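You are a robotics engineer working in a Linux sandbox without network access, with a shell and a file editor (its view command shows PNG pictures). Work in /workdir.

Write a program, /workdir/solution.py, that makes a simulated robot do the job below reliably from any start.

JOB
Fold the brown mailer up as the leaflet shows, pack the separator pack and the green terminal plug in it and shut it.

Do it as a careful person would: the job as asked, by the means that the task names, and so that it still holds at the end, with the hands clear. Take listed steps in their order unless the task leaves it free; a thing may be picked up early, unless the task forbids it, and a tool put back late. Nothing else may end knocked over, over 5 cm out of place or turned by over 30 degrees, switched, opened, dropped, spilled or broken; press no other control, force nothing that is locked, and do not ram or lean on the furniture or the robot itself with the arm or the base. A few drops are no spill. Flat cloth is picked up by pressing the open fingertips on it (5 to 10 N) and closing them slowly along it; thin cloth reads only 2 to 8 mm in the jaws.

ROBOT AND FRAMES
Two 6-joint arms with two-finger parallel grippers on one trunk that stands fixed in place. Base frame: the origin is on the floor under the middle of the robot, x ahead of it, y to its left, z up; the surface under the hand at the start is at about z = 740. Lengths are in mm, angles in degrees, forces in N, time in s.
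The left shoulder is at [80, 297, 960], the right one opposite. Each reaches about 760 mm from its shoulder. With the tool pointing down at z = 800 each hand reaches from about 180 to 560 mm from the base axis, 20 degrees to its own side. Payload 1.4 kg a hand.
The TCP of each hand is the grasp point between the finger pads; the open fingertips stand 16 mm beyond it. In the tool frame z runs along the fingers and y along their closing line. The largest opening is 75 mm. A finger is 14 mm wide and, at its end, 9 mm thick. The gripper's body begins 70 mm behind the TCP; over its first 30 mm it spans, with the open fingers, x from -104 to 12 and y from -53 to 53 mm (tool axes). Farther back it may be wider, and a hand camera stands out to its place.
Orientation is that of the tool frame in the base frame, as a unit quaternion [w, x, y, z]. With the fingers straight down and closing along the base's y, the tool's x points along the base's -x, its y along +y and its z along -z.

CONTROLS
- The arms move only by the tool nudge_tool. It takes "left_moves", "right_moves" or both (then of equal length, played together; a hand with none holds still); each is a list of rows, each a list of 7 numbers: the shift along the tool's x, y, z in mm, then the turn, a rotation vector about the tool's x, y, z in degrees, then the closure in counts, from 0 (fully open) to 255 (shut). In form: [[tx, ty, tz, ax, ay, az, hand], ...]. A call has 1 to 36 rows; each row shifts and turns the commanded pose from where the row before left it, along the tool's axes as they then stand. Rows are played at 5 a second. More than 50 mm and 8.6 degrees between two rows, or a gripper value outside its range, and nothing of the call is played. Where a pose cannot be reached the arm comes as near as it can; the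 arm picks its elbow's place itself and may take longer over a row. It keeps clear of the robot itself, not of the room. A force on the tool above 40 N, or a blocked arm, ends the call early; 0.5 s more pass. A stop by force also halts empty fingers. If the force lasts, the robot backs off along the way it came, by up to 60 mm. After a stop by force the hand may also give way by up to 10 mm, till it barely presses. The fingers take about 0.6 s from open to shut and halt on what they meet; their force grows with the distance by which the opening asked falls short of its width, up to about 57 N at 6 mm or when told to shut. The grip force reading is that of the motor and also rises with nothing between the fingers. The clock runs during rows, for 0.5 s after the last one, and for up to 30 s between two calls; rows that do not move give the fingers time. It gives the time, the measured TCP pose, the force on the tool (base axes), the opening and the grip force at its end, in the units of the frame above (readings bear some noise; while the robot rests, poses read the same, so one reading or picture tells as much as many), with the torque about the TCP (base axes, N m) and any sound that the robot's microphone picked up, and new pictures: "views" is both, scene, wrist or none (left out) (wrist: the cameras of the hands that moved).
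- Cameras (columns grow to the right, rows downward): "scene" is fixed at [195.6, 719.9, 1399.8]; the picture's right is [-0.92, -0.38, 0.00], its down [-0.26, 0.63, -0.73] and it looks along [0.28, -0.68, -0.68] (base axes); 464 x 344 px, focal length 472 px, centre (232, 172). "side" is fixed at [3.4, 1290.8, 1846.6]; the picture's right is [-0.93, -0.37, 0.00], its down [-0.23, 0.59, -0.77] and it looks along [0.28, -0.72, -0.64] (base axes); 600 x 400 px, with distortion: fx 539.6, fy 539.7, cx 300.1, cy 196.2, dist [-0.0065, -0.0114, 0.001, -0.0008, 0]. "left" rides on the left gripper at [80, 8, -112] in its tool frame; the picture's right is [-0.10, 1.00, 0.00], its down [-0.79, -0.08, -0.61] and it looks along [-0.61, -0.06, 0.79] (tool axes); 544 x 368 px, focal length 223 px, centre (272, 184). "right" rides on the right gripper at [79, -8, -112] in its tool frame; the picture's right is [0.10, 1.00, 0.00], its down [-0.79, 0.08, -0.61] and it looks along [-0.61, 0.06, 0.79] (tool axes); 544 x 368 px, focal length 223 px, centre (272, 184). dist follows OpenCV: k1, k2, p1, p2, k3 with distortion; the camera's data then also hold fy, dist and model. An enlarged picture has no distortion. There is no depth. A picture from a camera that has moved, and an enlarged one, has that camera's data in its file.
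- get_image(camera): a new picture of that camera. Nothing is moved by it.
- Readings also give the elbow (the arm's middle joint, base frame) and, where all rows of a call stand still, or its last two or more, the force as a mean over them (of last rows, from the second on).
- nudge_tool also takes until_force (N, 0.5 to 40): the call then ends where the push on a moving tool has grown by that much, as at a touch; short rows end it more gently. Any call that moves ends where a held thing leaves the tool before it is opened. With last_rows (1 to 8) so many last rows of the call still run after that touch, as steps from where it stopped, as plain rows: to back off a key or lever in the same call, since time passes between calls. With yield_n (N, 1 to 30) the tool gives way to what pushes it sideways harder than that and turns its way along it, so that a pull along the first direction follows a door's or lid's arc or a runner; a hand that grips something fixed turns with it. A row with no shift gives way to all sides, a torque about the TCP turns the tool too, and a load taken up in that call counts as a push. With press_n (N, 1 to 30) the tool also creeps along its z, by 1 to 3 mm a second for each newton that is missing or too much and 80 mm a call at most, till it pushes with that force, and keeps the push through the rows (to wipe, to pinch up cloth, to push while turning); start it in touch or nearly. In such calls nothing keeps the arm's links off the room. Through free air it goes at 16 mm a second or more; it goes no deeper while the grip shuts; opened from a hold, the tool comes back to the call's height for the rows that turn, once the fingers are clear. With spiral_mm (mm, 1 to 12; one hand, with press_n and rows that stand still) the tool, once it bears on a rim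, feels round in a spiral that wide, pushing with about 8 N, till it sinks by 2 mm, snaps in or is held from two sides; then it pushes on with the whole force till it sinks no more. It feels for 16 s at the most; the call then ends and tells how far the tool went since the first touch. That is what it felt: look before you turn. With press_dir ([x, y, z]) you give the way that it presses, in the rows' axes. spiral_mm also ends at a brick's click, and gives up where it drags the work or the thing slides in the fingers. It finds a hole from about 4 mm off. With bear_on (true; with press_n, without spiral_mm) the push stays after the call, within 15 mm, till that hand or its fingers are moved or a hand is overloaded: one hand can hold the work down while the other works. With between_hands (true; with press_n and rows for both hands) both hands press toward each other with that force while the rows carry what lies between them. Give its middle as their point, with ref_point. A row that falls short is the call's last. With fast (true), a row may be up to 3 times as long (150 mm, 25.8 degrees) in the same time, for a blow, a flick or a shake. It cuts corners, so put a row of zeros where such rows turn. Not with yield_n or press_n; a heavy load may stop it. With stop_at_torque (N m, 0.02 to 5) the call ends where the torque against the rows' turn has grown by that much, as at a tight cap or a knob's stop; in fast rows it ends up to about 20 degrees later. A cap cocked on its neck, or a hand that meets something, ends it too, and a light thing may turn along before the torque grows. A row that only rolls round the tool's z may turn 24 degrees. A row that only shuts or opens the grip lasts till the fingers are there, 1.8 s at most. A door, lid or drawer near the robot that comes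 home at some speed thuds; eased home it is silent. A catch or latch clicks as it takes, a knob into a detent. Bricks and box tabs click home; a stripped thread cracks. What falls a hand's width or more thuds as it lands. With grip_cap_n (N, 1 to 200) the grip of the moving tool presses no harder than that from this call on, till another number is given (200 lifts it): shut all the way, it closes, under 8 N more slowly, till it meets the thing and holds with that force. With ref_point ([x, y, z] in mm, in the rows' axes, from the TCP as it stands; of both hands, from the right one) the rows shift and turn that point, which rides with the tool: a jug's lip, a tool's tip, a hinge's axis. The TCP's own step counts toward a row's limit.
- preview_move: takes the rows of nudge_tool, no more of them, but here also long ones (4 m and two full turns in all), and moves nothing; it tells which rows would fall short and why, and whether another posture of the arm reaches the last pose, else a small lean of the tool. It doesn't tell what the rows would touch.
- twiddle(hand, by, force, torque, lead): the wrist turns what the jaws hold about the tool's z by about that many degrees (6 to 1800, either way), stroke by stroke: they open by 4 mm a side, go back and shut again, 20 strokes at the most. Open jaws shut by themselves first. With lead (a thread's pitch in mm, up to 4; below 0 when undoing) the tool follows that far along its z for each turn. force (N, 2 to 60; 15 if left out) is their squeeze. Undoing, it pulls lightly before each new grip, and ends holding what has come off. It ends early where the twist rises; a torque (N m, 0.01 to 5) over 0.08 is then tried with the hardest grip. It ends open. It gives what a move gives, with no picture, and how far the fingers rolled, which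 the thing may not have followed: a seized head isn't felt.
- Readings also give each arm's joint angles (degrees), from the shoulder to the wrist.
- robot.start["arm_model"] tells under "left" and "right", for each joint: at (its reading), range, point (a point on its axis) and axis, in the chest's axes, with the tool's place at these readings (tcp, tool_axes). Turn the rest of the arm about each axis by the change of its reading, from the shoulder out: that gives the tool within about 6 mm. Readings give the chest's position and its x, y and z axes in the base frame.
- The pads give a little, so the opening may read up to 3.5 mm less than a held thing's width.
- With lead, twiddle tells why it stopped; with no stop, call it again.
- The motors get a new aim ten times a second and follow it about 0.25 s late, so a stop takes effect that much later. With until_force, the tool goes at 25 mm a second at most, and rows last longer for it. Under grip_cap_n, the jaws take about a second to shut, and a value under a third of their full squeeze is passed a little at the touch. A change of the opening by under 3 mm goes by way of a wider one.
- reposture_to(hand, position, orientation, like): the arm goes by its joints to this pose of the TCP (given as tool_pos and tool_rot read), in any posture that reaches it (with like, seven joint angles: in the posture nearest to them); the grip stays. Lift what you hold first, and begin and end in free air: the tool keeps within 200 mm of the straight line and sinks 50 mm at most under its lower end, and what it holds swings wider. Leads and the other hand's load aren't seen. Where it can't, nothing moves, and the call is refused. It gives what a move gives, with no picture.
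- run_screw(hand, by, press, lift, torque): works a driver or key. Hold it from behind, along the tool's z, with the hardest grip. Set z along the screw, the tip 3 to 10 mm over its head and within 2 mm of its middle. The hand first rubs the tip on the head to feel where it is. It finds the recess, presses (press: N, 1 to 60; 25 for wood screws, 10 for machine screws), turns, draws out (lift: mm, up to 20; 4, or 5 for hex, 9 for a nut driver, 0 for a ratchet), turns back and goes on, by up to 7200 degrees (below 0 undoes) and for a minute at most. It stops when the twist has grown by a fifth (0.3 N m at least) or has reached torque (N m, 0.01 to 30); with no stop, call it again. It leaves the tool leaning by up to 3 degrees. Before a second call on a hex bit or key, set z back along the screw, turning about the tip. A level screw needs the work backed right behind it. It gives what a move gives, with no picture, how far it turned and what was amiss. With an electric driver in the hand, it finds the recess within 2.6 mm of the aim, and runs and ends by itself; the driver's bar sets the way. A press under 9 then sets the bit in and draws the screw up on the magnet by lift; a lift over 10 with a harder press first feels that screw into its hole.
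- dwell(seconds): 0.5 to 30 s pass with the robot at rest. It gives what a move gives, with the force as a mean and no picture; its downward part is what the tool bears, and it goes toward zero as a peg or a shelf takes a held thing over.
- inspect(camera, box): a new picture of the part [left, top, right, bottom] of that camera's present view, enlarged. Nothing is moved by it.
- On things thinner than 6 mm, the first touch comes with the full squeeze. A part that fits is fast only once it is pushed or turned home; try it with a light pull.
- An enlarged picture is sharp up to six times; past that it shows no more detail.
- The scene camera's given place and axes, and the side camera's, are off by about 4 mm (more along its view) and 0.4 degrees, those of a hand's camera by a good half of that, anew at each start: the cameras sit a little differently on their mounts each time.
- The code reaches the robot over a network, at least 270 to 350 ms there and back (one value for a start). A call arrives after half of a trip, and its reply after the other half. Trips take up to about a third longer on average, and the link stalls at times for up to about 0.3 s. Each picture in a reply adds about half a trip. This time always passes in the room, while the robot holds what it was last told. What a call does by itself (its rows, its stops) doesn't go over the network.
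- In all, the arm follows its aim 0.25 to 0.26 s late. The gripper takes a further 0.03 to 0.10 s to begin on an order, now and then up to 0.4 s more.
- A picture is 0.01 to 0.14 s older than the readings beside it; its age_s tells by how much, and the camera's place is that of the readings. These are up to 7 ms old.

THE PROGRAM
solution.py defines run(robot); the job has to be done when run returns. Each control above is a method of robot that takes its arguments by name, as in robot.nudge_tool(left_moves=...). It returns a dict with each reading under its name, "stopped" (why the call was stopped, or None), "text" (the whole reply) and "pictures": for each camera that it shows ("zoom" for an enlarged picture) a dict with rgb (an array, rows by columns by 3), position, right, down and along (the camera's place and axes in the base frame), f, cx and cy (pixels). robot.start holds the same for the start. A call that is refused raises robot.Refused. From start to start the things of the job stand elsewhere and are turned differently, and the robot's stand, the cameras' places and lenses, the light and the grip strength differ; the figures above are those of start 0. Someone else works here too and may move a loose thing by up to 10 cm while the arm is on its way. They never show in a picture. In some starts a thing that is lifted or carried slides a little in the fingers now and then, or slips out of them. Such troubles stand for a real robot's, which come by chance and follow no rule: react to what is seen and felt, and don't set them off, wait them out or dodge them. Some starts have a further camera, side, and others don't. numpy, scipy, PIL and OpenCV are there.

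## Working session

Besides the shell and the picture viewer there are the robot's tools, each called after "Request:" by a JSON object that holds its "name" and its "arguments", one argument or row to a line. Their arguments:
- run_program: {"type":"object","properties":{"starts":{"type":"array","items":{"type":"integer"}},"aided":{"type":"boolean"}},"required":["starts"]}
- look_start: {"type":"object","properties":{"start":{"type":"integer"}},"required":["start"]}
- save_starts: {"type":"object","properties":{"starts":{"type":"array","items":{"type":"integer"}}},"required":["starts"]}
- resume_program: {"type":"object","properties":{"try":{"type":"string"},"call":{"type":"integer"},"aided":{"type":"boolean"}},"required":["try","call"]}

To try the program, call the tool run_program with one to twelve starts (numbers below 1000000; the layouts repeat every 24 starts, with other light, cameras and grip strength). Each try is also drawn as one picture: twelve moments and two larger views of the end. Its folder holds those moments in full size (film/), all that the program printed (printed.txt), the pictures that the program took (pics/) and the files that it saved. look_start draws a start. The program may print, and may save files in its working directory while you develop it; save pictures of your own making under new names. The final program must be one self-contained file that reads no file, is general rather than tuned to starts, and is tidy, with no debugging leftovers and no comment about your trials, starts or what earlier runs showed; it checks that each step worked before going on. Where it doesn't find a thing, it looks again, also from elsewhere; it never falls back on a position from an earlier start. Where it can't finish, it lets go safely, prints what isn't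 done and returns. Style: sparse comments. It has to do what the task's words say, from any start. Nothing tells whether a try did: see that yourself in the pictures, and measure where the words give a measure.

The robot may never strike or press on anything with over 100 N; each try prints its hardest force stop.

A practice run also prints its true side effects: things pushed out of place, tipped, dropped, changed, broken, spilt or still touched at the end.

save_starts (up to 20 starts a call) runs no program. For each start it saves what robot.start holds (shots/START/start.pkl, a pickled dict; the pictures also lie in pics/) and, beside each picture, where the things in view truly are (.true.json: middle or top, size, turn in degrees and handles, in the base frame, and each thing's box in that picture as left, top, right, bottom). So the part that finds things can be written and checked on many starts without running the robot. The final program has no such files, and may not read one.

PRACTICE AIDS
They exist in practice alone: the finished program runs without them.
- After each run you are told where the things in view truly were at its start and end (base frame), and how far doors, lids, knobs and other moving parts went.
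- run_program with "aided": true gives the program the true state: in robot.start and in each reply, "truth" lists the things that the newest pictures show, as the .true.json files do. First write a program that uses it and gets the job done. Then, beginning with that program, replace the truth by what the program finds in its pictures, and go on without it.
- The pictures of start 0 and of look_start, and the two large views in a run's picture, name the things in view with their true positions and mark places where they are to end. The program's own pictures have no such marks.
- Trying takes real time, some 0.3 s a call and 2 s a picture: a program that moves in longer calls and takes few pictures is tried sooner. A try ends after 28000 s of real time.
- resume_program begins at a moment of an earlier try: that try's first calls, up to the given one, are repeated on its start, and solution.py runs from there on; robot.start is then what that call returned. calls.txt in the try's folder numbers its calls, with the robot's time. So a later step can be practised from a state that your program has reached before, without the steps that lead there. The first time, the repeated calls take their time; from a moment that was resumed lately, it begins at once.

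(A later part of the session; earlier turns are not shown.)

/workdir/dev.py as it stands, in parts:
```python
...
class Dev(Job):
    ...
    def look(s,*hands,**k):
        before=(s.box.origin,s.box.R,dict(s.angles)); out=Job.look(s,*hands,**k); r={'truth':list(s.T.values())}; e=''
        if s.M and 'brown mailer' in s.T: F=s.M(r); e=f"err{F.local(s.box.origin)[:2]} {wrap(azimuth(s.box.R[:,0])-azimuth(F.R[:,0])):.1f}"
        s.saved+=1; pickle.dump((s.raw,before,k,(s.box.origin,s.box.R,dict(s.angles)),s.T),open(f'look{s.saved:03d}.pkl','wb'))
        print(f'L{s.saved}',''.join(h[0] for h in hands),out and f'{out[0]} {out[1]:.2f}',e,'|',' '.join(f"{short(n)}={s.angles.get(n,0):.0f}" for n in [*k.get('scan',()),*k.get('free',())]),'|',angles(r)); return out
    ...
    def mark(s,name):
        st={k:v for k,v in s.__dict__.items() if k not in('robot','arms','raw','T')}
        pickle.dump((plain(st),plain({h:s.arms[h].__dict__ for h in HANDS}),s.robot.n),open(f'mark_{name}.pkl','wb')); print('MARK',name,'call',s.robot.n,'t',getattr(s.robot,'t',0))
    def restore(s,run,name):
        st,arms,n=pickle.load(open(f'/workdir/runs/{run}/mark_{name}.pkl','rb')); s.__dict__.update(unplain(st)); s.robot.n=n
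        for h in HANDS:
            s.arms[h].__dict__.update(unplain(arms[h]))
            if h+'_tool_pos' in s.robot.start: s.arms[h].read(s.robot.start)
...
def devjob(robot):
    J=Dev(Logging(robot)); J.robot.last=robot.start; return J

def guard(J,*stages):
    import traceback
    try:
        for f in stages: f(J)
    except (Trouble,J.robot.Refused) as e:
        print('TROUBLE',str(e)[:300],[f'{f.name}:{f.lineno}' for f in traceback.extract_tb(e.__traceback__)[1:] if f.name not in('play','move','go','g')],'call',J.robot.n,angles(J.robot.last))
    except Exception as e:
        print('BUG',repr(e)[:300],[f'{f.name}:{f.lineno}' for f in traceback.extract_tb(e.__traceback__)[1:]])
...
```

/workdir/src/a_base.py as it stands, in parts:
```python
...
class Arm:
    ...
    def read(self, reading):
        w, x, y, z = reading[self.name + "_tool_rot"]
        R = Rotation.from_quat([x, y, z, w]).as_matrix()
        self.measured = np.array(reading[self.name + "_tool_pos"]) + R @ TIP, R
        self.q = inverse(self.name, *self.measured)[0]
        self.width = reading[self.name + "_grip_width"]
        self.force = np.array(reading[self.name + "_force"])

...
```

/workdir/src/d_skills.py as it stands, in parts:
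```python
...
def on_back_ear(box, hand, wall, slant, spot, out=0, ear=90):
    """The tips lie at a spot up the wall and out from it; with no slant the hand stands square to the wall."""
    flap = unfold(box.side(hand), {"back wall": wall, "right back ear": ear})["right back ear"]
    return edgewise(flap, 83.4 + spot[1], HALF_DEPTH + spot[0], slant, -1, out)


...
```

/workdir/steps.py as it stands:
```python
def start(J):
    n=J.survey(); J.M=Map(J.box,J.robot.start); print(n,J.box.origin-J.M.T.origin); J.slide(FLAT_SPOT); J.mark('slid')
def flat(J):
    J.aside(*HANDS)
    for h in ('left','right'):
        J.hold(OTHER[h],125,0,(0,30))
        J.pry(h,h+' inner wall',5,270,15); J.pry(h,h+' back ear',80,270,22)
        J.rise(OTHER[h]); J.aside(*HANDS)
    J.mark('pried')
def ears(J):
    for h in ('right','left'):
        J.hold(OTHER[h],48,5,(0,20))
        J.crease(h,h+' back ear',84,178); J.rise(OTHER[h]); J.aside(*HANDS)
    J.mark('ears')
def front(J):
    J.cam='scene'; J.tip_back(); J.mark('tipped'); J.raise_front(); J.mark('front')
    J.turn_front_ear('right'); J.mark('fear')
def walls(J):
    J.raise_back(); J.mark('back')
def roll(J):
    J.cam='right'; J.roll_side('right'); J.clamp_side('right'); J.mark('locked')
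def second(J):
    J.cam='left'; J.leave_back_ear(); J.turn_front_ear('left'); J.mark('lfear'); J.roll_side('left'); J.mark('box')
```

```bash
cd /workdir; cat src/c_vision.py; cat tools/dry.py tools/clear.py tools/last.sh /tmp/t.py
```

```text
# ---------------------------------------------------------------- seeing

class View:
    """A picture, the pose of its camera, and its colours measured against the table's."""

    def __init__(self, picture, arm=None):
        self.f, self.centre = picture["f"], np.array([picture["cx"], picture["cy"]]) - 0.5
        self.camera = Frame(picture["position"], np.array([picture[k] for k in ("right", "down", "along")]).T)
        self.size = np.array(picture["rgb"].shape[1::-1])
        r, g, b = np.log(cv2.GaussianBlur(picture["rgb"].astype(np.float32), (0, 0), 0.7) + 10).transpose(2, 0, 1)
        light, warm, green = (r + g + b) / 3, r - b, g - (r + b) / 2
        bright = light > np.percentile(light, 70)
        table = bright & (warm <= np.percentile(warm[bright], 40))
        self.light, self.warm, self.green = (c - np.median(c[table]) for c in (light, warm, green))
        self.card = (self.warm > 0.27) & (self.green < 0.12 + 0.15 * self.warm)
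        self.bare = (np.abs(self.warm) < 0.2) & (self.light > -0.7)
        if arm:
            p, R = arm.measured
            self.hand, self.q, self.terms = arm.name, arm.q, error_terms(arm.name, arm.q)
            self.mount = Frame((self.camera.origin - p) @ R, R.T @ self.camera.R)
            self.camera = self.placed(arm.errors, arm.camera_error)
        self.nominal = self.camera

    def placed(self, errors, camera_error):
        p, R = forward(self.hand, self.q + (errors * self.terms).sum(0))[:2]
        return Frame(p + R @ (self.mount.origin + camera_error[:3]), R @ rot(camera_error[3:]) @ self.mount.R)

    def project(self, points, camera=None):
        d = (camera or self.camera).local(points)
        return d[..., :2] / np.maximum(d[..., 2:], 1) * self.f + self.centre

    def rays(self, pixels):
        return np.c_[(pixels - self.centre) / self.f, np.ones(len(pixels))] @ self.camera.R.T

    def shows(self, pixels, border=2):
        return ((pixels >= border) & (pixels < self.size - 1 - border)).all(-1)

    def sample(self, image, pixels):
        return map_coordinates(image.astype(np.float32), [pixels[..., 1], pixels[..., 0]], order=1, mode="nearest")


def edge_samples():
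    """Points along the panels' edges and along the slots and slits: owner, place, tangent, whether in a slit."""
    samples, names = [], list(PANELS)
    for i, panel in enumerate(PANELS.values()):
        corners = np.array([(x, y, 0) for x, y in panel.outline])
        for a, b in zip(corners, np.roll(corners, -1, 0)):
            length = np.linalg.norm(b - a)
            for t in np.linspace(0, 1, int(length / 4) + 2)[1:-1] if length > 7 else ():
                p = a + (b - a) * t
                if abs(p[0]) < 208 or not 15 < abs(p[1]) < 41:
                    samples.append((i, p, (b - a) / length, False))
    for hand, s in SIDE.items():
        for end, k in (("front", -1), ("back", 1)):
            samples += [(0, (s * 81.2, k * y, 0), (0, 1, 0), True) for y in range(21, 37, 3)]
            samples += [(names.index(f"{hand} {end} ear"), (s * x, k * 54.7, 0), (1, 0, 0), True) for x in range(90, 128, 4)]
    return map(np.array, zip(*samples))


def panel_masks():
    masks = np.zeros((len(PANELS), 600, 600), np.uint8)
    for mask, panel in zip(masks, PANELS.values()):
        cv2.fillPoly(mask, [np.round((np.array(panel.outline) + 300) * 16).astype(np.int32)], 1, shift=4)
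    return masks.astype(bool)


EDGE_OWNER, EDGE_POINTS, EDGE_TANGENTS, EDGE_SLIT = edge_samples()
INNER, OUTLINE, SLIT = range(3)
MASKS = panel_masks()


class Shape:
    """The mailer at a pose with its hinges at given angles."""

    def __init__(self, frame, angles):
        frames = unfold(frame, angles)
        self.origins, self.axes = (np.array([getattr(frames[n], k) for n in PANELS]) for k in ("origin", "R"))
        self.points = self.origins[EDGE_OWNER] + np.einsum("nij,nj->ni", self.axes[EDGE_OWNER], EDGE_POINTS)

    def hit(self, view, pixels):
        """The nearest panel at each pixel, or -1."""
        start = np.einsum("pi,pij->pj", view.camera.origin - self.origins, self.axes)[:, None]
        way = view.rays(pixels) @ self.axes
        depth = -start[..., 2] / np.where(way[..., 2] == 0, 1e-9, way[..., 2])
        x, y = np.clip(start[..., :2] + way[..., :2] * depth[..., None] + 300.5, 0, 599).astype(int).transpose(2, 0, 1)
        depth = np.where(MASKS[np.arange(len(PANELS))[:, None], y, x] & (depth > 0), depth, np.inf)
        return np.where(np.isfinite(depth.min(0)), depth.argmin(0), -1)

    def edges(self, view):
        """The edge samples in sight: their numbers, pixels, outward normals and kinds."""
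        pixels = view.project(self.points)
        along = view.project(self.points + np.einsum("nij,nj->ni", self.axes[EDGE_OWNER], EDGE_TANGENTS)) - pixels
        normals = along[:, ::-1] * [1, -1] / (np.linalg.norm(along, axis=1, keepdims=True) + 1e-9)
        ahead, behind = (self.hit(view, pixels + s * normals) for s in (2.5, -2.5))
        normals[ahead == EDGE_OWNER] *= -1
        beyond = np.where(ahead == EDGE_OWNER, behind, ahead)
        far = self.hit(view, pixels + 5 * normals)
        level = np.abs((self.axes[beyond, :, 2] * self.axes[EDGE_OWNER, :, 2]).sum(1))
        outline = (beyond < 0) & (far < 0)
        edge = ((ahead == EDGE_OWNER) != (behind == EDGE_OWNER)) & (outline | (beyond >= 0) & (level < 0.85))
        slit = ((ahead == EDGE_OWNER) | (behind == EDGE_OWNER)) & (beyond >= 0) & (level > 0.998)
        seen = np.where(EDGE_SLIT, slit, edge) & view.shows(pixels)
        return np.flatnonzero(seen), pixels[seen], normals[seen], np.where(EDGE_SLIT, SLIT, outline)[seen]


def find_edges(view, pixels, normals, kinds, reach):
    """Looks along each normal for the edge; gives its offset in pixels and its strength, 1 for a plain one."""
    s = np.arange(-reach - 4.5, reach + 4.6, 0.5)
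    line = pixels[:, None] + normals[:, None] * s[:, None]
    light, warm = view.sample(view.light, line), view.sample(view.warm, line)
    inside, outside, tone = np.s_[:, 4:-14], np.s_[:, 14:-4], warm + light / 2
    rise, fade = light[outside] - light[inside], warm[inside] - warm[outside]
    on_table = (light[outside] > -1) & (rise > 0) & (warm[inside] > 0.27) & (warm[outside] < 0.3)
    on_card = np.minimum(warm[inside], warm[outside]) > 0.27
    banks = np.minimum(tone[:, :-18], tone[:, 18:])
    dip = (banks - tone[:, 9:-9]) * (np.minimum(warm[:, :-18], warm[:, 18:]) > 0.27)
    strength = np.choose(kinds[:, None], [np.abs(rise) * on_card / 0.12, np.clip(fade, 0, 0.5) * on_table / 0.2, dip / 0.1])
    rows, best = np.arange(len(pixels)), np.argmax(strength * (1 - 0.3 * np.abs(s[9:-9]) / max(reach, 3)), 1)
    window = rows[:, None], best[:, None] + np.arange(18)
    step = np.diff(light)[window] * np.where(kinds == OUTLINE, 1, np.sign(rise[rows, best]))[:, None] * (np.abs(np.arange(18) - 8.5) < 5)
    hollow = banks[rows, best, None] - (tone[:, 1:] + tone[:, :-1])[window] / 2
    weight = np.maximum(np.where(kinds[:, None] == SLIT, hollow, step), 0) ** 2 + 1e-9
    return (weight * (s[window[1]] + 0.25)).sum(1) / weight.sum(1), strength[rows, best]


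def carried_by(hinges):
    """Which edge samples move with any of these hinges."""
    moving = set(hinges)
    for name, panel in PANELS.items():
        if panel.parent in moving:
            moving.add(name)
    return np.array([name in moving for name in PANELS])[EDGE_OWNER]


def match(view, shape, reach, unsure=()):
    numbers, pixels, normals, kinds = shape.edges(view)
    offset, strength = find_edges(view, pixels, normals, kinds, reach)
    found = (strength > 1) & ~carried_by(unsure)[numbers] & ((kinds != INNER) | (reach < 6))
    return numbers[found], (pixels + normals * offset[:, None])[found], normals[found]


def misfit(view, shape, matched, camera=None):
    numbers, pixels, normals = matched
    return ((view.project(shape.points[numbers], camera) - pixels) * normals).sum(1)


def find_blank(views):
    """The flat blank's frame, from a plan of the table that all views add to."""
    cell = 4
    x, y = np.meshgrid(np.arange(-100, 900, cell), np.arange(-560, 560, cell))
    grid = np.dstack([x, y, np.full(x.shape, TABLE)])
    plan, seen = np.zeros(x.shape, np.float32), np.ones(x.shape, np.float32)
    for view in views:
        pixels = view.project(grid)
        vote = view.sample(view.card.astype(np.float32) - view.bare, pixels) * view.shows(pixels)
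        plan, seen = plan + vote, seen + np.abs(vote)
    blank = MASKS.any(0).astype(np.uint8)
    stencil = cv2.resize(2 * blank.astype(np.float32) - cv2.dilate(blank, np.ones((45, 45))), None, fx=1 / cell, fy=1 / cell, interpolation=cv2.INTER_AREA)
    middle, best = 300 / cell - 0.5, (-np.inf,)
    for turn in range(-180, 180, 4):
        turned = cv2.warpAffine(stencil, cv2.getRotationMatrix2D((middle, middle), -turn, 1), stencil.shape)
        _, score, _, (i, j) = cv2.minMaxLoc(cv2.matchTemplate(plan / seen, turned, cv2.TM_CCORR))
        best = max(best, (score / np.abs(stencil).sum(), x[0, i] + middle * cell, y[j, 0] + middle * cell, turn))
    return WORLD.sub(*best[1:]), best[0]


def moved(frame, x):
    return Frame(frame.origin + x[:3], rot(x[3:6]) @ frame.R)


def refine(residuals, x, scale, rounds=2):
    """Robust least squares from x, with x itself as the residuals of the prior; gives the covariance too."""
    for _ in range(rounds):
        r = residuals(x)
        J = np.array([residuals(x + d) - r for d in np.eye(len(x)) * 1e-3]).T * 1e3
        step = np.zeros(len(x))
        for _ in range(5):
            weighted = J.T / (1 + ((r + J @ step) / scale) ** 2)
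            covariance = np.linalg.inv(weighted @ J + np.eye(len(x)))
            step = -covariance @ (weighted @ r + x)
        x = x + step
    return x, covariance


def resect(view, shape):
    """Where the camera must be to see the shape as it does, and how firmly each direction is known."""
    start, x, spread = view.camera, np.zeros(6), 30
    for reach in (30, 20, 12, 6, 4, 3):
        matched = match(view, shape, reach)
        x, covariance = refine(lambda x: misfit(view, shape, matched, moved(start, x * spread)), x, reach / 6)
        view.camera = moved(start, x * spread)
    close = np.abs(misfit(view, shape, matched)) < 1
    found, view.camera = view.camera, start
    return (found, covariance * spread ** 2 * 0.6) if close.sum() > max(45, 0.7 * len(close)) else None


def calibrate(arms, views, blank):
    """Fits the joints' errors, the cameras' mounts and the blank's pose to views of the flat blank."""
    spread = np.r_[[3.0] * 6, [1.0] * 6, [2.0] * 6, [2.0] * 3, [0.25] * 3]
    floor, sights = np.diag([0.7, 0.7, 0.7, 0.2, 0.2, 0.2]) ** 2, []
    for view in views:
        found = resect(view, Shape(blank, {}))
        if found:
            sights.append((view, found[0], np.linalg.cholesky(np.linalg.inv(found[1] + floor)).T))

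    def unpack(x):
        parts = {h: (p[:18].reshape(3, 6), p[18:]) for h, p in zip(HANDS, x[3:].reshape(2, -1) * spread)}
        return blank.sub(*x[:3] * 30), parts

    def residuals(x):
        frame, parts = unpack(x)
        out = np.zeros((len(sights), 6))
        for row, (view, seen, weight) in zip(out, sights):
            camera = view.placed(*parts[view.hand])
            row[:] = weight @ np.r_[blank(*frame.local(camera.origin)) - seen.origin, unrot(blank.R @ frame.R.T @ camera.R @ seen.R.T)]
        return out.ravel()

    x = np.zeros(3 + 2 * len(spread))
    for scale in (50, 10, 4):
        x = refine(residuals, x, scale, 1)[0]
    frame, parts = unpack(x)
    for hand, (errors, camera_error) in parts.items():
        arms[hand].recalibrate(errors, camera_error)
    for view in views:
        view.camera = view.nominal = view.placed(*parts[view.hand])
    good = np.linalg.norm(residuals(x).reshape(-1, 6), axis=1) < 7
    return frame, {h: int(sum(ok and s[0].hand == h for ok, s in zip(good, sights))) for h in HANDS}


def track(views, frame, angles, free=(), unsure=(), reaches=(5, 3), spread=15):
    """Refines the mailer's pose, the free hinges' angles and the cameras; gives how many edges fit, and their share."""
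    x = np.zeros(3 + len(free) + 6 * len(views))
    starts = [view.nominal for view in views]

    def state(x):
        turned = {name: angles.get(name, 0) + 10 * a for name, a in zip(free, x[3:])}
        return frame.sub(*x[:3] * [spread, spread, spread / 2]), {**angles, **turned}

    def cameras(x):
        for start, e in zip(starts, x[3 + len(free):].reshape(-1, 6)):
            Q, arm = rot(0.4 * e[3:]), 130 * start.R[:, 2]
            yield Frame(start.origin + 1.2 * e[:3] + arm - Q @ arm, Q @ start.R)

    def residuals(x):
        shape = Shape(*state(x))
        return np.concatenate([misfit(view, shape, m, c) for view, m, c in zip(views, matches, cameras(x))]) / 2

    for reach in reaches:
        matches = [match(view, Shape(*state(x)), reach, unsure) for view in views]
        x = refine(residuals, x, reach / 8)[0]
        for view, camera in zip(views, cameras(x)):
            view.camera = camera
    close = np.abs(residuals(x)) < 0.7
    return *state(x), int(close.sum()), close.mean() if len(close) else 0


def evidence(views, shape, hinge):
    """How well the pictures bear out the edges that move with this hinge."""
    wanted, score = carried_by([hinge]), 0
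    for view in views:
        numbers, pixels, normals, kinds = shape.edges(view)
        hand = view.sample(view.warm + view.light, pixels - 3 * normals) < -0.9
        keep = wanted[numbers] & (kinds != SLIT) & ~hand
        offset, strength = find_edges(view, pixels[keep], normals[keep], kinds[keep], 1.5)
        score += (np.clip(strength / 1.6, 0, 1) * (np.abs(offset) < 2) - 0.4).sum()
    return score
exec(open('/workdir/tools/clear.py').read())
class Dry:
    """kinematic stand-in: follows commands exactly; reports bar / hand-hand / table closeness"""
    class Refused(Exception): pass
    def __init__(s,start=22,verbose=True):
        s.start=pickle.load(open(f'/workdir/shots/{start}/start.pkl','rb')); s.state={}; s.t=0; s.verbose=verbose; s.hook=None; s.n=0; s.min_width=0; s.table=False
        for h in HANDS: a=Arm(h,s.start); s.state[h]=[a.measured[0]-a.measured[1]@TIP,a.measured[1],0]
    def reply(s):
        r={'stopped':None,'text':'','pictures':{},'time_s':s.t}
        for h,(p,R,g) in s.state.items():
            r[h+'_tool_pos']=p; r[h+'_tool_rot']=np.roll(Rotation.from_matrix(R).as_quat(),1); r[h+'_grip_width']=max(75*(1-g/255),s.min_width); r[h+'_force']=[0,0,0]; r[h+'_joint angles']=[0]*7
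        return r
    def preview_move(s,**k): s.t+=.35; return {'text':''}
    def reposture_to(s,**k): return s.reply()
    def dwell(s,seconds): s.t+=seconds; return s.reply()
    def nudge_tool(s,**k):
        n=max(len(k.get(h+'_moves',[])) for h in HANDS); s.t+=n*.2+.85; bad={}; s.n+=1
        for i in range(n):
            for h in HANDS:
                if h+'_moves' in k:
                    r=k[h+'_moves'][i]; p,R,_=s.state[h]; s.state[h]=[p+R@r[:3],R@rot(r[3:6]),r[6]]
            if i%3==0 or i==n-1:
                aims={h:Aim(p+R@TIP,R,g) for h,(p,R,g) in s.state.items()}; C={h:cloud(h,a) for h,a in aims.items()}
                for h,(X,L) in C.items():
                    low=X[:,2]<872
                    if low.any() and X[low,0].min()<180: bad[h[0]+'BAR']=min(bad.get(h[0]+'BAR',999),X[low,0].min())
                    nt=~np.char.startswith(L,'f0')
                    if X[nt,2].min()<748 and s.table: bad[h[0]+'table']=min(bad.get(h[0]+'table',999),X[nt,2].min()-740)
                    m=inverse(h,aims[h].p,aims[h].R)[1]
                    if m<8: bad[h[0]+'margin']=min(bad.get(h[0]+'margin',99),m)
                    if s.hook: s.hook(h,X,L,bad)
                if np.linalg.norm(aims['left'].p-aims['right'].p)<330:
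                    g=HM.gap((C['left'][0][::3],C['left'][1][::3]),(C['right'][0][::3],C['right'][1][::3]))
                    if g[0]<30: key=f'gap {g[1]}-{g[2]}'; bad[key]=min(bad.get(key,99),g[0])
        if bad and s.verbose:
            import traceback; st=[f'{f.name}:{f.lineno}' for f in traceback.extract_stack()[:-1] if f.name not in('play','move','go','g','<module>')]
            print('DRY',st[-2:],{k:round(v) for k,v in bad.items()})
        return s.reply()
exec(open('/workdir/steps.py').read())
class DryJob(Job):
    def look(s,*h,scan={},free=()):
        for n,(lo,hi) in scan.items(): s.angles[n]=s.angles.get(n,-5)+10 if hi<50 else 52 if hi<70 else 42 if 'inner' in n else 80 if n=='front wall' else 92
        return 200,.9
    def find_flat(s,*h): return 200,.9
    def mark(s,n): print('MARK',n,round(s.robot.t))
def dryjob(B):
    D=Dry(22); J=DryJob(D); J.box=B; return J

def touches(J,lim=3,skip=()):
    def hook(h,X,L,bad):
        import traceback
        if any(f.name in skip for f in traceback.extract_stack()): return
        Fs=unfold(J.box,J.angles); near=np.linalg.norm(X-J.box.origin,axis=1)<330; X,L=X[near][::2],L[near][::2]
        for n,p in PANELS.items():
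            if Fs[n].R[2,2]<.97 and len(X):
                d=panel_dist(X,Fs[n],p.outline); i=np.argmin(d)
                if d[i]<lim: bad[f'{h[0]}:{L[i][:4]}-{short(n)}']=d[i]
    J.robot.hook=hook

def dryrun(B,angles,*stages,setup=None):
    global JOINT_STIFFNESS
    import io,contextlib
    K=JOINT_STIFFNESS.copy()
    for ff in (1,0):
        JOINT_STIFFNESS=K*(1 if ff else 1e6); J=dryjob(B); J.angles=dict(angles); J.robot.verbose=False; J.aside(*HANDS)
        if setup: setup(J)
        J.robot.verbose=True; out=io.StringIO()
        if not ff: touches(J,skip=('tip_back','raise_front'))
        with contextlib.redirect_stdout(out):
            try:
                for f in stages: f(J)
            except Trouble as e:
                import traceback; print('TROUBLE',e,[f'{f.name}:{f.lineno}' for f in traceback.extract_tb(e.__traceback__)[1:] if f.name not in('play','move','go','g')])
        last=None
        for l in out.getvalue().splitlines():
            if l.startswith('DRY'):
                d=eval(l[l.index('{'):]); d={k:v for k,v in d.items() if ('BAR' in k or 'margin' in k)==bool(ff) and not ':f0' in k and (not k.startswith('gap') or v<22)}
                if d and d!=last: print(l[:l.index('{')],d)
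                last=d
            elif not ff or 'TROUBLE' in l: print(l)
    JOINT_STIFFNESS=K
import sys; sys.path.insert(0,'/workdir')
import hand as HM
exec(open('/workdir/dev.py').read())
from scipy.spatial import cKDTree
def panel_dist(X,F,outline):
    L=F.local(X); P=np.array(outline,float); a=P; b=np.roll(P,-1,0); d=b-a
    t=np.clip(((L[:,None,:2]-a)*d).sum(2)/(d*d).sum(1),0,1); e=np.linalg.norm(L[:,None,:2]-a-t[...,None]*d,axis=2).min(1)
    y=L[:,1:2]; ins=(((a[:,1]>y)!=(b[:,1]>y))&(L[:,:1]<a[:,0]+(y-a[:,1])*d[:,0]/np.where(d[:,1]==0,1e-9,d[:,1]))).sum(1)%2==1
    return np.hypot(np.where(ins,0,e),L[:,2])
def cloud(h,aim):
    w=round(75*(1-(aim.grip if aim.grip is not None else 255)/255)/3)*3
    return HM.cloud(h,aim.p-aim.R@TIP,aim.R,w)
def clear(aims,B,ang,tag='',lim=14):
    Fs=unfold(B,ang); C={h:cloud(h,a) for h,a in aims.items()}; out=[]
    for h,a in aims.items():
        q,m=inverse(h,a.p,a.R); X,L=C[h]; s=f'{h[0]} m{m:.0f} q{q.round().astype(int).tolist()}'
        low=X[:,2]<872
        if low.any() and X[low,0].min()<190: s+=f' BAR{X[low,0].min():.0f}'
        nt=~np.char.startswith(L,'f0'); i=np.argmin(X[nt,2])
        if X[nt,2][i]<752: s+=f' table:{X[nt,2][i]-740:.0f}{L[nt][i]}'
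        for n,p in PANELS.items():
            d=panel_dist(X,Fs[n],p.outline); i=np.argmin(d)
            if d[i]<lim: s+=f' {short(n)}:{d[i]:.0f}{L[i]}'
        out.append(s)
    if len(C)==2: g=HM.gap(C['left'],C['right']); out.append(f'gap {g[0]:.0f} {g[1]} {g[2]}')
    print(tag,' | '.join(out))
def draw(aims,B,ang,sc=1.3):
    Fs=unfold(B,ang); ims=[]
    for ax in ((0,1),(0,2),(1,2)):
        im=np.full((440,520,3),255,np.uint8); c=np.array([260,260 if ax[1]==1 else 420])
        f=lambda X:(B.local(np.array(X))[:,ax]*[sc,-sc]+c).round().astype(np.int32)
        for h,a in aims.items():
            for p in f(cloud(h,a)[0]): cv2.circle(im,tuple(map(int,p)),0,(90,90,200) if h=='left' else (90,170,90))
        for n,p in PANELS.items(): cv2.polylines(im,[f([Fs[n](x,y,0) for x,y in p.outline])],True,(160,80,0),1,cv2.LINE_AA)
        ims.append(im)
    return np.hstack(ims)
def save(*ims):
    cv2.imwrite('/workdir/view/a.png',np.vstack(ims)[...,::-1])
def both(**k): return {f'{h} {n.replace("_"," ")}':v for n,v in k.items() for h in HANDS}
#!/bin/bash
# montage of the last run's pictures: last.sh cols scale [skip] [count]
cd /workdir; d=${D:-$(ls -d runs/*|tail -1)}; python3 tools/mont.py view/a.png ${1:-4} ${2:-1} $(ls $d/pics/*.png | grep -v /000_ | tail -n +${3:-1} | head -${4:-16}); date +%T
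exec(open('/workdir/tools/dry.py').read())
def setup(J): J.arms.go('left',on_back_ear(J.box,'left',88,48,(22,24),ear=88)._replace(force=-12*UP,grip=255),swing=True)
dryrun(WORLD.sub(428,5,-90),{**both(back_ear=90,inner_wall=22),'back wall':88,'front wall':87,'right front ear':88},roll,second,setup=setup)
```

```bash
cd /workdir; cat hand.py | head -60; cat runs/053_start22/printed.txt | tail -50
```

```text
from lib import *
from scipy.spatial import cKDTree, ConvexHull
def boxv(x,y,z): return np.array([(a,b,c) for a in x for b in y for c in z],float)
def cylv(c,ax,r,l0,l1,n=12):
    ax=unit(ax); u=unit(np.cross(ax,[.3,.5,.8])); v=np.cross(ax,u)
    return np.array([c+ax*l+r*(u*np.cos(a)+v*np.sin(a)) for l in (l0,l1) for a in np.arange(n)*2*np.pi/n])
def finger_parts():
    tip=np.array([(6,0,16),(-5,0,16),(6,4,16),(-5,4,16),(8,0,-10),(-27,0,-10),(8,9,-10),(-27,8,-10)],float)
    mid=np.array([(8,0,-10),(-27,0,-10),(8,9,-10),(-27,8,-10),(10,0,-45),(-58,0,-45),(10,26,-45),(-58,14,-45)],float)
    top=np.array([(10,0,-45),(-58,0,-45),(10,26,-45),(-58,14,-45),(11,0,-68),(-92,0,-60),(-92,0,-68),(11,32,-58),(11,32,-68),(-92,18,-60),(-92,18,-68)],float)
    return [tip,mid,top]
def hand_parts(h,w):
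    P={}
    for s in (1,-1):
        for i,f in enumerate(finger_parts()): P[f'f{i}{"+-"[s<0]}']=(f+[0,w/2,0])*[1,s,1]
    P['body']=boxv((-104,12),(-53,53),(-100,-70)); P['motor']=cylv(np.array([-44.,0,0]),[0,0,1],29,-195,-100)
    P['lug']=boxv((-102,-72),(-16,16),(-125,-100))
    cy=8 if h=='left' else -8
    P['cam']=boxv((-13,13),(-13,13),(-24,0))@Ry(-37.6).T+[80,cy,-112]; P['stick']=boxv((-5,80),(cy-4,cy+4),(-128,-120))
    return P
def surf(V,step=5):
    out=[]
    for t in V[ConvexHull(V).simplices]:
        n=int(max(np.linalg.norm(t-np.roll(t,1,0),axis=1))/step)+1
        i,j=np.mgrid[:n+1,:n+1]; m=i+j<=n; a,b=i[m]/n,j[m]/n
        out.append(t[0]+a[:,None]*(t[1]-t[0])+b[:,None]*(t[2]-t[0]))
    out=np.vstack(out); return out[np.unique(np.round(out/(step*.6)),axis=0,return_index=True)[1]]
_c={}
def cloud(h,p,R,w=0,arm=True):
    if (h,w) not in _c:
        P=hand_parts(h,w); S={k:surf(v) for k,v in P.items()}; _c[h,w]=np.vstack(list(S.values())),np.concatenate([[k]*len(v) for k,v in S.items()])
    X,L=_c[h,w]; X=X@R.T+p
    if arm:
        q=ik(h,p,R)[0]; _,_,ps,ax=fk(h,q,True); a5=ax[4]*SIGN[h][4]
        for n,V in (('j5',cylv(ps[4],a5,30,28,75)),('j4',cylv(ps[3],ax[3],32,-35,35)),('l4',cylv(ps[4]+a5*50,ps[3]-ps[4],28,0,85)),('fore',cylv(ps[3],ps[2]+unit(np.cross(ps[3]-ps[2],ax[3]))*60-ps[3],28,0,250))):
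            S=surf(V,9); X=np.vstack([X,S]); L=np.r_[L,[n]*len(S)]
    return X,L
def gap(A,B):
    d,i=cKDTree(A[0]).query(B[0]); j=np.argmin(d); return d[j],A[1][i[j]],B[1][j]
START ([354, 0, 741], -88, 0) lbe=3 liw=22 rbe=50 riw=20
L17 l 192 0.98 err[1.6 0.2] 0.0 | lbe=3 | ([354, 0, 741], -88, 0) lbe=3 liw=22 rbe=50 riw=20
   67.3 ([353, 3, 741], -88, 0) lbe=48 liw=22 rbe=50 riw=20 w 59.8 74.8
L18 l 185 0.96 err[0.6 1.7] -0.2 | lbe=19 | ([353, 2, 741], -88, 0) lbe=20 liw=22 rbe=50 riw=20
   64.3 ([353, 6, 741], -88, 0) lbe=99 liw=22 rbe=50 riw=20 w 29.8 74.8
L19 l 208 0.86 err[1.2 1.4] -0.3 | lbe=48 | ([353, 6, 741], -88, 0) lbe=53 liw=22 rbe=50 riw=20
   57.1 ([352, 19, 741], -89, 0) lbe=116 liw=22 rbe=50 riw=20 w 20.9 74.8
L20 l 215 0.96 err[1.3 2.5] -0.3 | lbe=39 | ([351, 17, 741], -88, 0) lbe=69 liw=22 rbe=50 riw=20
   57.3 ([349, 31, 741], -89, 0) lbe=118 liw=21 rbe=50 riw=20 w 18.8 74.8
L21 l 197 0.92 err[2.2 2.1] 0.1 | lbe=42 | ([349, 28, 741], -89, 0) lbe=71 liw=21 rbe=50 riw=20
L22 r 218 0.90 err[-1.5  2.2] -0.3 | rbe=97 | ([350, 28, 741], -89, 0) lbe=71 liw=21 rbe=95 riw=20
L23 l 212 0.89 err[ 2.4 -2.2] -1.0 | lbe=95 | ([350, 28, 741], -89, 0) lbe=94 liw=21 rbe=95 riw=20
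MARK ears call 380 t 463.7
L24 r 263 0.96 err[0.2 3.5] -0.7 | rbe=97 bw=0 | ([350, 28, 741], -89, 0) lbe=94 liw=21 rbe=95 riw=20
   regripped ([395, -4, 741], -134, 0) lbe=93 rbe=90 riw=20 w 74.9 1.0 er[-0.5  1.1  1.3] F[ 0.7 -2.4  0.7]
   stroke ([377, 1, 741], -123, 0) bw=91 lbe=93 rbe=100 riw=20 w 74.9 1.0 er[-3.9  1.5  6.1] F[ 3.9 -1.9  6.9]
   tipped ([409, -17, 778], -135, 43) bw=44 lbe=93 l=5 rbe=90 riw=20 w 74.9 1.0 er[-0.9  4.4  1.1] F[ 3.3 -2.6  1.7]
MARK tipped call 404 t 515.0
   before ([409, -17, 778], -135, 43) bw=44 lbe=93 l=5 rbe=90 riw=20 w 64.9 1.0 er[-0.7  4.1  1. ] F[ 2.5 -2.2  2.4]
   gripped ([409, -17, 778], -134, 44) bw=44 fw=4 l=6 rbe=90 riw=20 w 1.2 1.0 el[ 1.1 -2.  -2.5] F[-0.4 -4.6  2.2] er[-0.6  4.   1. ] F[ 1.7 -1.7  2.3]
L25 r 353 0.84 err[-0.2  0.7] -0.4 | bw=44 fw=90 | ([363, 46, 741], -44, 0) bw=44 fw=89 lbe=93 liw=21 rbe=90 riw=20
   upright [-46.8  26.8] ([363, 46, 741], -44, 0) bw=44 fw=88 lbe=93 liw=21 rbe=90 riw=20 w 1.4 74.9 el[-1.5  3.1  2.1] F[-1.7  1.5  6.7]
   over ([369, 50, 742], -43, 1) bw=26 fw=145 lbe=93 lfe=-7 liw=21 rbe=90 rfe=-7 riw=20 w 1.4 74.9 el[-0.1  3.3  1.2] F[-1.8 -2.2  5.7]
L26 r 293 0.81 err[ 0.1 -0. ] -0.3 | bw=29 fw=93 | ([357, 42, 741], -45, 0) bw=30 fw=92 lbe=93 liw=21 rbe=90 riw=20
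MARK front call 434 t 596.6
   over ([358, 42, 741], -45, 0) bw=30 fw=91 lbe=93 liw=21 rbe=90 rfe=157 riw=20 w 1.4 0.1 el[-1.5 -5.1 -0.9] F[-1.3 -0.3 11.2] er[ 3.5  0.  -4.7] F[ 3.8  6.4 -3.2]
L27 r 351 0.87 err[-0.5 -0.9] -0.2 | rfe=88 fw=93 | ([358, 42, 741], -45, 0) bw=30 fw=91 lbe=93 liw=21 rbe=90 rfe=88 riw=19
MARK fear call 444 t 615.4
L28 l 230 0.79 err[1.6 0.3] 0.5 | bw=29 fw=90 | ([358, 42, 741], -45, 0) bw=30 fw=88 lbe=93 rbe=90 rfe=88 riw=19
L29 l 221 0.89 err[ 0.2 -0.1] -0.3 | lbe=95 bw=29 | ([358, 42, 741], -45, 0) bw=30 fw=88 lbe=93 rbe=90 rfe=88 riw=19
L30 r 432 0.85 err[-0.2 -0.2] -0.3 | bw=91 l=-0 rbe=90 fw=89 rfe=88 | ([433, 11, 741], -90, 0) bw=92 fw=88 lbe=90 liw=21 rfe=88 riw=19
MARK back call 473 t 655.9
   up ([433, 12, 741], -90, 0) bw=92 lbe=90 low=2 rbe=90 rfe=89 riw=50 rlw=-3 row=83 rwt=12 w 0.9 54.2 el[-1.9 -4.5  1.1] F[ 0.3 -0.2 13.9] er[ 4.5 -0.7 -3.3] F[ 3.6 -4.2  2.8]
   over ([433, 12, 741], -90, 0) bw=92 lbe=90 low=2 rbe=90 rfe=89 riw=105 rlw=-3 row=88 rwt=8 w 0.9 44.8 el[-2.  -4.4  1.2] F[-0.3 -0.2 15.7] er[0.  7.9 8.6] F[ 3.2 -4.9  5.4]
   (50, 34, 38, 7) ([433, 12, 741], -90, 0) fw=88 lbe=90 low=2 rbe=90 rfe=89 riw=123 rlw=-3 row=89 rwt=8 w 0.9 37.5 el[-2.  -4.2  1.3] F[-0.5 -0.3 16.5] er[-2.   9.8  7.6] F[ 3.2 -2.2  3. ]
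   (58, 26, 32, 2) ([433, 12, 741], -90, 0) bw=92 fw=88 lbe=90 low=2 rbe=90 rfe=90 riw=136 row=90 rwt=8 w 0.9 31.5 el[-2.1 -4.6  1.2] F[-0.7  0.1 14.1] er[-4.8  8.1  5.4] F[ 4.  -2.7  2.6]
   (70, 22, 17, 0) ([433, 12, 741], -90, 0) bw=92 fw=88 lbe=90 low=2 rbe=90 rfe=90 riw=137 row=90 rwt=24 w 0.9 17.4 el[-2.  -4.6  1.3] F[-0.1  0.5 13.1] er[-2.6  6.7  6.3] F[ 4.1 -3.3  3.9]
MARK roll call 492 t 676.3
   12 N ([433, 12, 741], -90, 0) bw=92 fw=88 lbe=90 rbe=90 rfe=90 riw=128 row=90 rwt=51 w 0.9 6.0 el[-2.  -4.5  1.3] F[-1.4  0.6 13.4] er[0.2 8.5 5.9] F[-1.7  2.1  2.7]
   press 15 ([433, 12, 741], -90, 0) bw=92 fw=88 lbe=90 rbe=90 rfe=90 riw=125 row=90 rwt=54 w 0.9 5.4 el[-2.  -4.5  1.3] F[-0.5  0.6 13. ] er[-1.5  3.3  1.5] F[-0.2  1.2 12. ]
TROUBLE stopped in row 6 (right hand): the arm was blocked; the commanded pose is now the measured one ['roll:21', 'lock_side:253'] call 500 ([433, 12, 741], -90, 0) bw=91 fw=88 lbe=90 rbe=90 rfe=90 riw=124 row=90 rwt=55
```

View /workdir/start0/pics/000_scene.png

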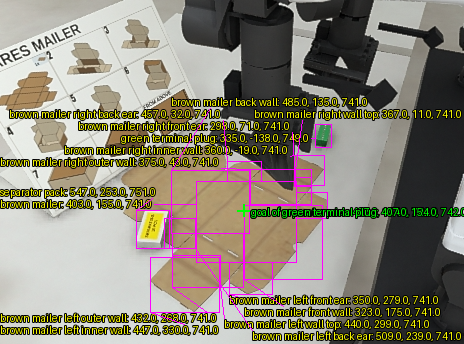

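```bash
cd /workdir; cat > solution.py <<'E'
exec(open('/workdir/dev.py').read())
def ease(J):
    J.arms.go('left', on_back_ear(WORK_SPOT,'left',87,48,(22,24),ear=88)._replace(force=-8*UP), wait=2)
    J.look("right", free=["back wall", "lid", "right back ear", "front wall", "right front ear"]); J.mark('eased')
def run(robot):
    J=devjob(robot); J.restore('053_start22','back')
    guard(J,ease,roll,second)
E
```

```text
(no output)
```

Request:
{"name": "resume_program", "arguments": {
  "try": "053_start22",
  "call": 473,
  "aided": true
}}

```text
start 22: the program ran to its end; ended at 748 s after 68 calls; force stops 0; side effects: spares box front is still touched; spares box left front ear is still touched; spares box right side is still touched; spares box right inner is still touched; picture: runs/063_start22/film.png
truly, at the start (base frame, mm): brown mailer middle [365.0, -53.0, 741.0], turned -98.0 degrees; separator pack middle [488.0, 231.0, 749.0], turned 111.0 degrees; brown mailer inside top [369.0, -54.0, 742.0], turned -98.0 degrees; green terminal plug middle [605.0, -225.0, 749.0], turned -74.0 degrees; brown mailer left front ear middle [298.0, 64.0, 741.0], turned to -0.0 degrees (shut 90.0, open 0.0); brown mailer left wall top middle [385.0, 94.0, 741.0], turned to 0.0 degrees (shut 90.0, open 0.0); brown mailer left outer wall middle [381.0, 62.0, 741.0], turned to -0.0 degrees (shut 90.0, open 0.0); brown mailer left inner wall middle [389.0, 125.0, 741.0], turned to 0.0 degrees (shut 90.0, open 0.0); brown mailer front wall middle [283.0, -42.0, 741.0], turned to 0.0 degrees (shut 90.0, open 0.0); brown mailer left back ear middle [461.0, 42.0, 741.0], turned to 0.0 degrees (shut 90.0, open 0.0); brown mailer back wall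 middle [448.0, -64.0, 741.0], turned to -0.0 degrees (shut 90.0, open 0.0); brown mailer left lid wing middle [544.0, 23.0, 741.0], turned to 0.0 degrees (shut 90.0, open 0.0); brown mailer right front ear middle [269.0, -148.0, 741.0], turned to -0.0 degrees (shut 90.0, open 0.0); brown mailer right outer wall middle [349.0, -168.0, 741.0], turned to -0.0 degrees (shut 90.0, open 0.0); brown mailer lid middle [529.0, -76.0, 741.0], turned to -0.0 degrees (shut 90.0, open 0.0); brown mailer right inner wall middle [340.0, -231.0, 741.0], turned to 0.0 degrees (shut 90.0, open 0.0)
truly, at the end (base frame, mm): brown mailer middle [435.0, 10.0, 741.0], turned -88.0 degrees; separator pack middle [493.0, 233.0, 749.0], turned 115.0 degrees; green terminal plug middle [605.0, -226.0, 749.0], turned -73.0 degrees; brown mailer right inner wall middle [437.0, -71.0, 772.0], turned to 94.2 degrees (shut 90.0, open 0.0); brown mailer right outer wall middle [437.0, -76.0, 771.0], turned to 89.9 degrees (shut 90.0, open 0.0); brown mailer left back ear middle [466.0, 96.0, 772.0], turned to 85.4 degrees (shut 90.0, open 0.0); brown mailer right wall top middle [437.0, -73.0, 801.0], turned to 86.3 degrees (shut 90.0, open 0.0); brown mailer right front ear middle [405.0, -74.0, 771.0], turned to 89.5 degrees (shut 90.0, open 0.0); brown mailer left outer wall middle [431.0, 126.0, 743.0], turned to 4.7 degrees (shut 90.0, open 0.0); brown mailer left front ear middle [400.0, 96.0, 771.0], turned to 81.0 degrees (shut 90.0, open 0.0); brown mailer left wall top middle [430.0, 158.0, 746.0], turned to 8.2 degrees (shut 90.0, open 0.0); brown mailer left inner wall middle [430.0, 159.0, 776.0], turned to 79.4 degrees (shut 90.0, open 0.0); brown mailer back wall middle [492.0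, 12.0, 771.0], turned to 83.3 degrees (shut 90.0, open 0.0); brown mailer right lid wing middle [505.0, -88.0, 854.0], turned to 0.6 degrees (shut 90.0, open 0.0); brown mailer front wall middle [379.0, 8.0, 771.0], turned to 86.0 degrees (shut 90.0, open 0.0); brown mailer left lid wing middle [500.0, 112.0, 854.0], turned to -0.9 degrees (shut 90.0, open 0.0)
truly, parts that move: brown mailer left front ear turns from 90 (shut) to 0 (open) degrees: -0 at the start, -11 to 153.8 on the way, 81 at the end; brown mailer left wall top turns from 90 (shut) to 0 (open) degrees: 0 at the start, 0 to 22.5 on the way, 8.2 at the end; brown mailer left outer wall turns from 90 (shut) to 0 (open) degrees: -0 at the start, -0 to 16 on the way, 4.7 at the end; brown mailer left inner wall turns from 90 (shut) to 0 (open) degrees: 0 at the start, 0 to 143.6 on the way, 79.4 at the end; brown mailer front wall turns from 90 (shut) to 0 (open) degrees: 0 at the start, 0 to 146.4 on the way, 86 at the end; brown mailer left back ear turns from 90 (shut) to 0 (open) degrees: 0 at the start, 0 to 157.5 on the way, 85.4 at the end; brown mailer back wall turns from 90 (shut) to 0 (open) degrees: -0 at the start, -0.6 to 92.1 on the way, 83.3 at the end; brown mailer left lid wing turns from 90 (shut) to 0 (open) degrees: 0 at the start, -0.9 to 1.1 on the way, -0.9 at the end
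L31 r 448 0.89 err[ 0.3 -0.3] -0.2 | bw=85 l=-0 rbe=91 fw=88 rfe=90 | ([434, 10, 741], -89, 0) bw=86 fw=88 lbe=89 liw=21 rbe=90 rfe=90 riw=20
MARK eased call 476 t 656.7
   up ([435, 10, 741], -88, 0) bw=86 lbe=88 rbe=90 rfe=90 riw=44 row=89 rwt=9 w 0.9 54.1 el[-2.5 -3.5  1.3] F[-0.9 -2.2  8. ] er[0.4 1.  1.1] F[ 1.9 -2.9  2.5]
   over ([436, 11, 741], -88, 0) bw=86 lbe=88 rbe=89 rfe=89 riw=131 row=88 rwt=8 w 0.9 38.6 el[-2.8 -3.5  1.2] F[-1.5 -2.7  8.7] er[-1.6  0.4 -0.6] F[ 2.2 -1.6  2.2]
   narrow ([436, 13, 741], -89, 0) bw=86 lbe=89 rbe=90 rfe=90 riw=126 row=90 rwt=50 w 0.9 12.9 el[-3.9 -2.3  1.2] F[-2.7 -2.5  8.3] er[-4.5  2.2  3.3] F[-1.9  0.5  2.4]
   SOUND 494 heard: click, click
   pressed ([436, 13, 741], -89, 0) bw=86 lbe=89 rbe=90 rfe=90 riw=92 row=90 rwt=88 w 0.9 12.8 el[-3.7 -2.2  1.1] F[-1.8 -2.9  9.4] er[-5.6 -3.  -3.8] F[-1.4  2.3 13.6]
MARK locked call 503 t 691.9
L32 l 346 0.83 err[ 2.1 -1. ] 0.1 | bw=86 l=-1 lbe=86 fw=88 | ([436, 12, 741], -89, 0) bw=86 fw=87 liw=21 rbe=90 rfe=90 riw=94 row=90 rwt=87
   over ([436, 11, 741], -89, 0) bw=86 fw=87 lfe=154 liw=21 rbe=90 rfe=90 riw=94 row=90 rwt=87 w 0.2 5.5 el[-2.2 -1.4 -3.6] F[-0.3  4.9 -3.7] er[-1.4 -6.  -5.3] F[-2.2  0.7 10.2]
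L33 l 373 0.81 err[ 2.6 -2.7] -1.1 | lfe=86 fw=88 | ([435, 11, 741], -88, 0) bw=86 fw=87 lfe=86 liw=21 rbe=90 rfe=90 riw=94 row=90 rwt=87
MARK lfear call 520 t 718.0
   up ([435, 11, 741], -88, 0) bw=83 lbe=70 lfe=86 liw=91 low=16 lwt=22 rbe=90 rfe=90 riw=94 row=90 rwt=86 w 53.7 5.5 el[-6.  -3.4 -5.3] F[-2.5 -2.7  2.8] er[-0.5 -6.5 -5.4] F[-0.6  0.2  9.7]
   over ([435, 10, 741], -88, 0) bw=83 fw=87 lfe=86 liw=144 low=3 lwt=16 rfe=90 riw=94 row=90 rwt=86 w 40.3 5.5 el[ 0.8 -4.1 -3.6] F[-1.6 -2.5  3.4] er[-0.3 -6.4 -5.5] F[-0.7  0.5  9.9]
   narrow ([435, 10, 741], -88, 0) bw=83 fw=87 lfe=85 liw=79 low=5 lwt=8 rfe=90 riw=94 row=90 rwt=86 w 12.7 5.5 el[ 1.8 -0.  -1.2] F[ 0.8 -0.7  3.9] er[-0.3 -6.4 -5.5] F[-1.6  1.3  9.7]
   pressed ([435, 10, 741], -88, 0) bw=83 fw=91 lfe=80 liw=79 low=5 lwt=8 rfe=90 riw=94 row=90 rwt=86 w 12.9 5.5 el[ 0.1 -0.3 -2.1] F[ 0.7  0.8 15.8] er[-0.2 -6.4 -5.6] F[-1.6  1.4  8.8]
   harder ([435, 10, 741], -88, 0) bw=83 fw=91 lfe=85 liw=79 low=5 lwt=8 rfe=90 riw=94 row=90 rwt=86 w 13.0 5.5 el[ 1.4  3.2 -9.4] F[-1.  -2.8 31. ] er[-0.2 -6.4 -5.7] F[-2.   1.9  9.7]
MARK box call 541 t 748.2
```

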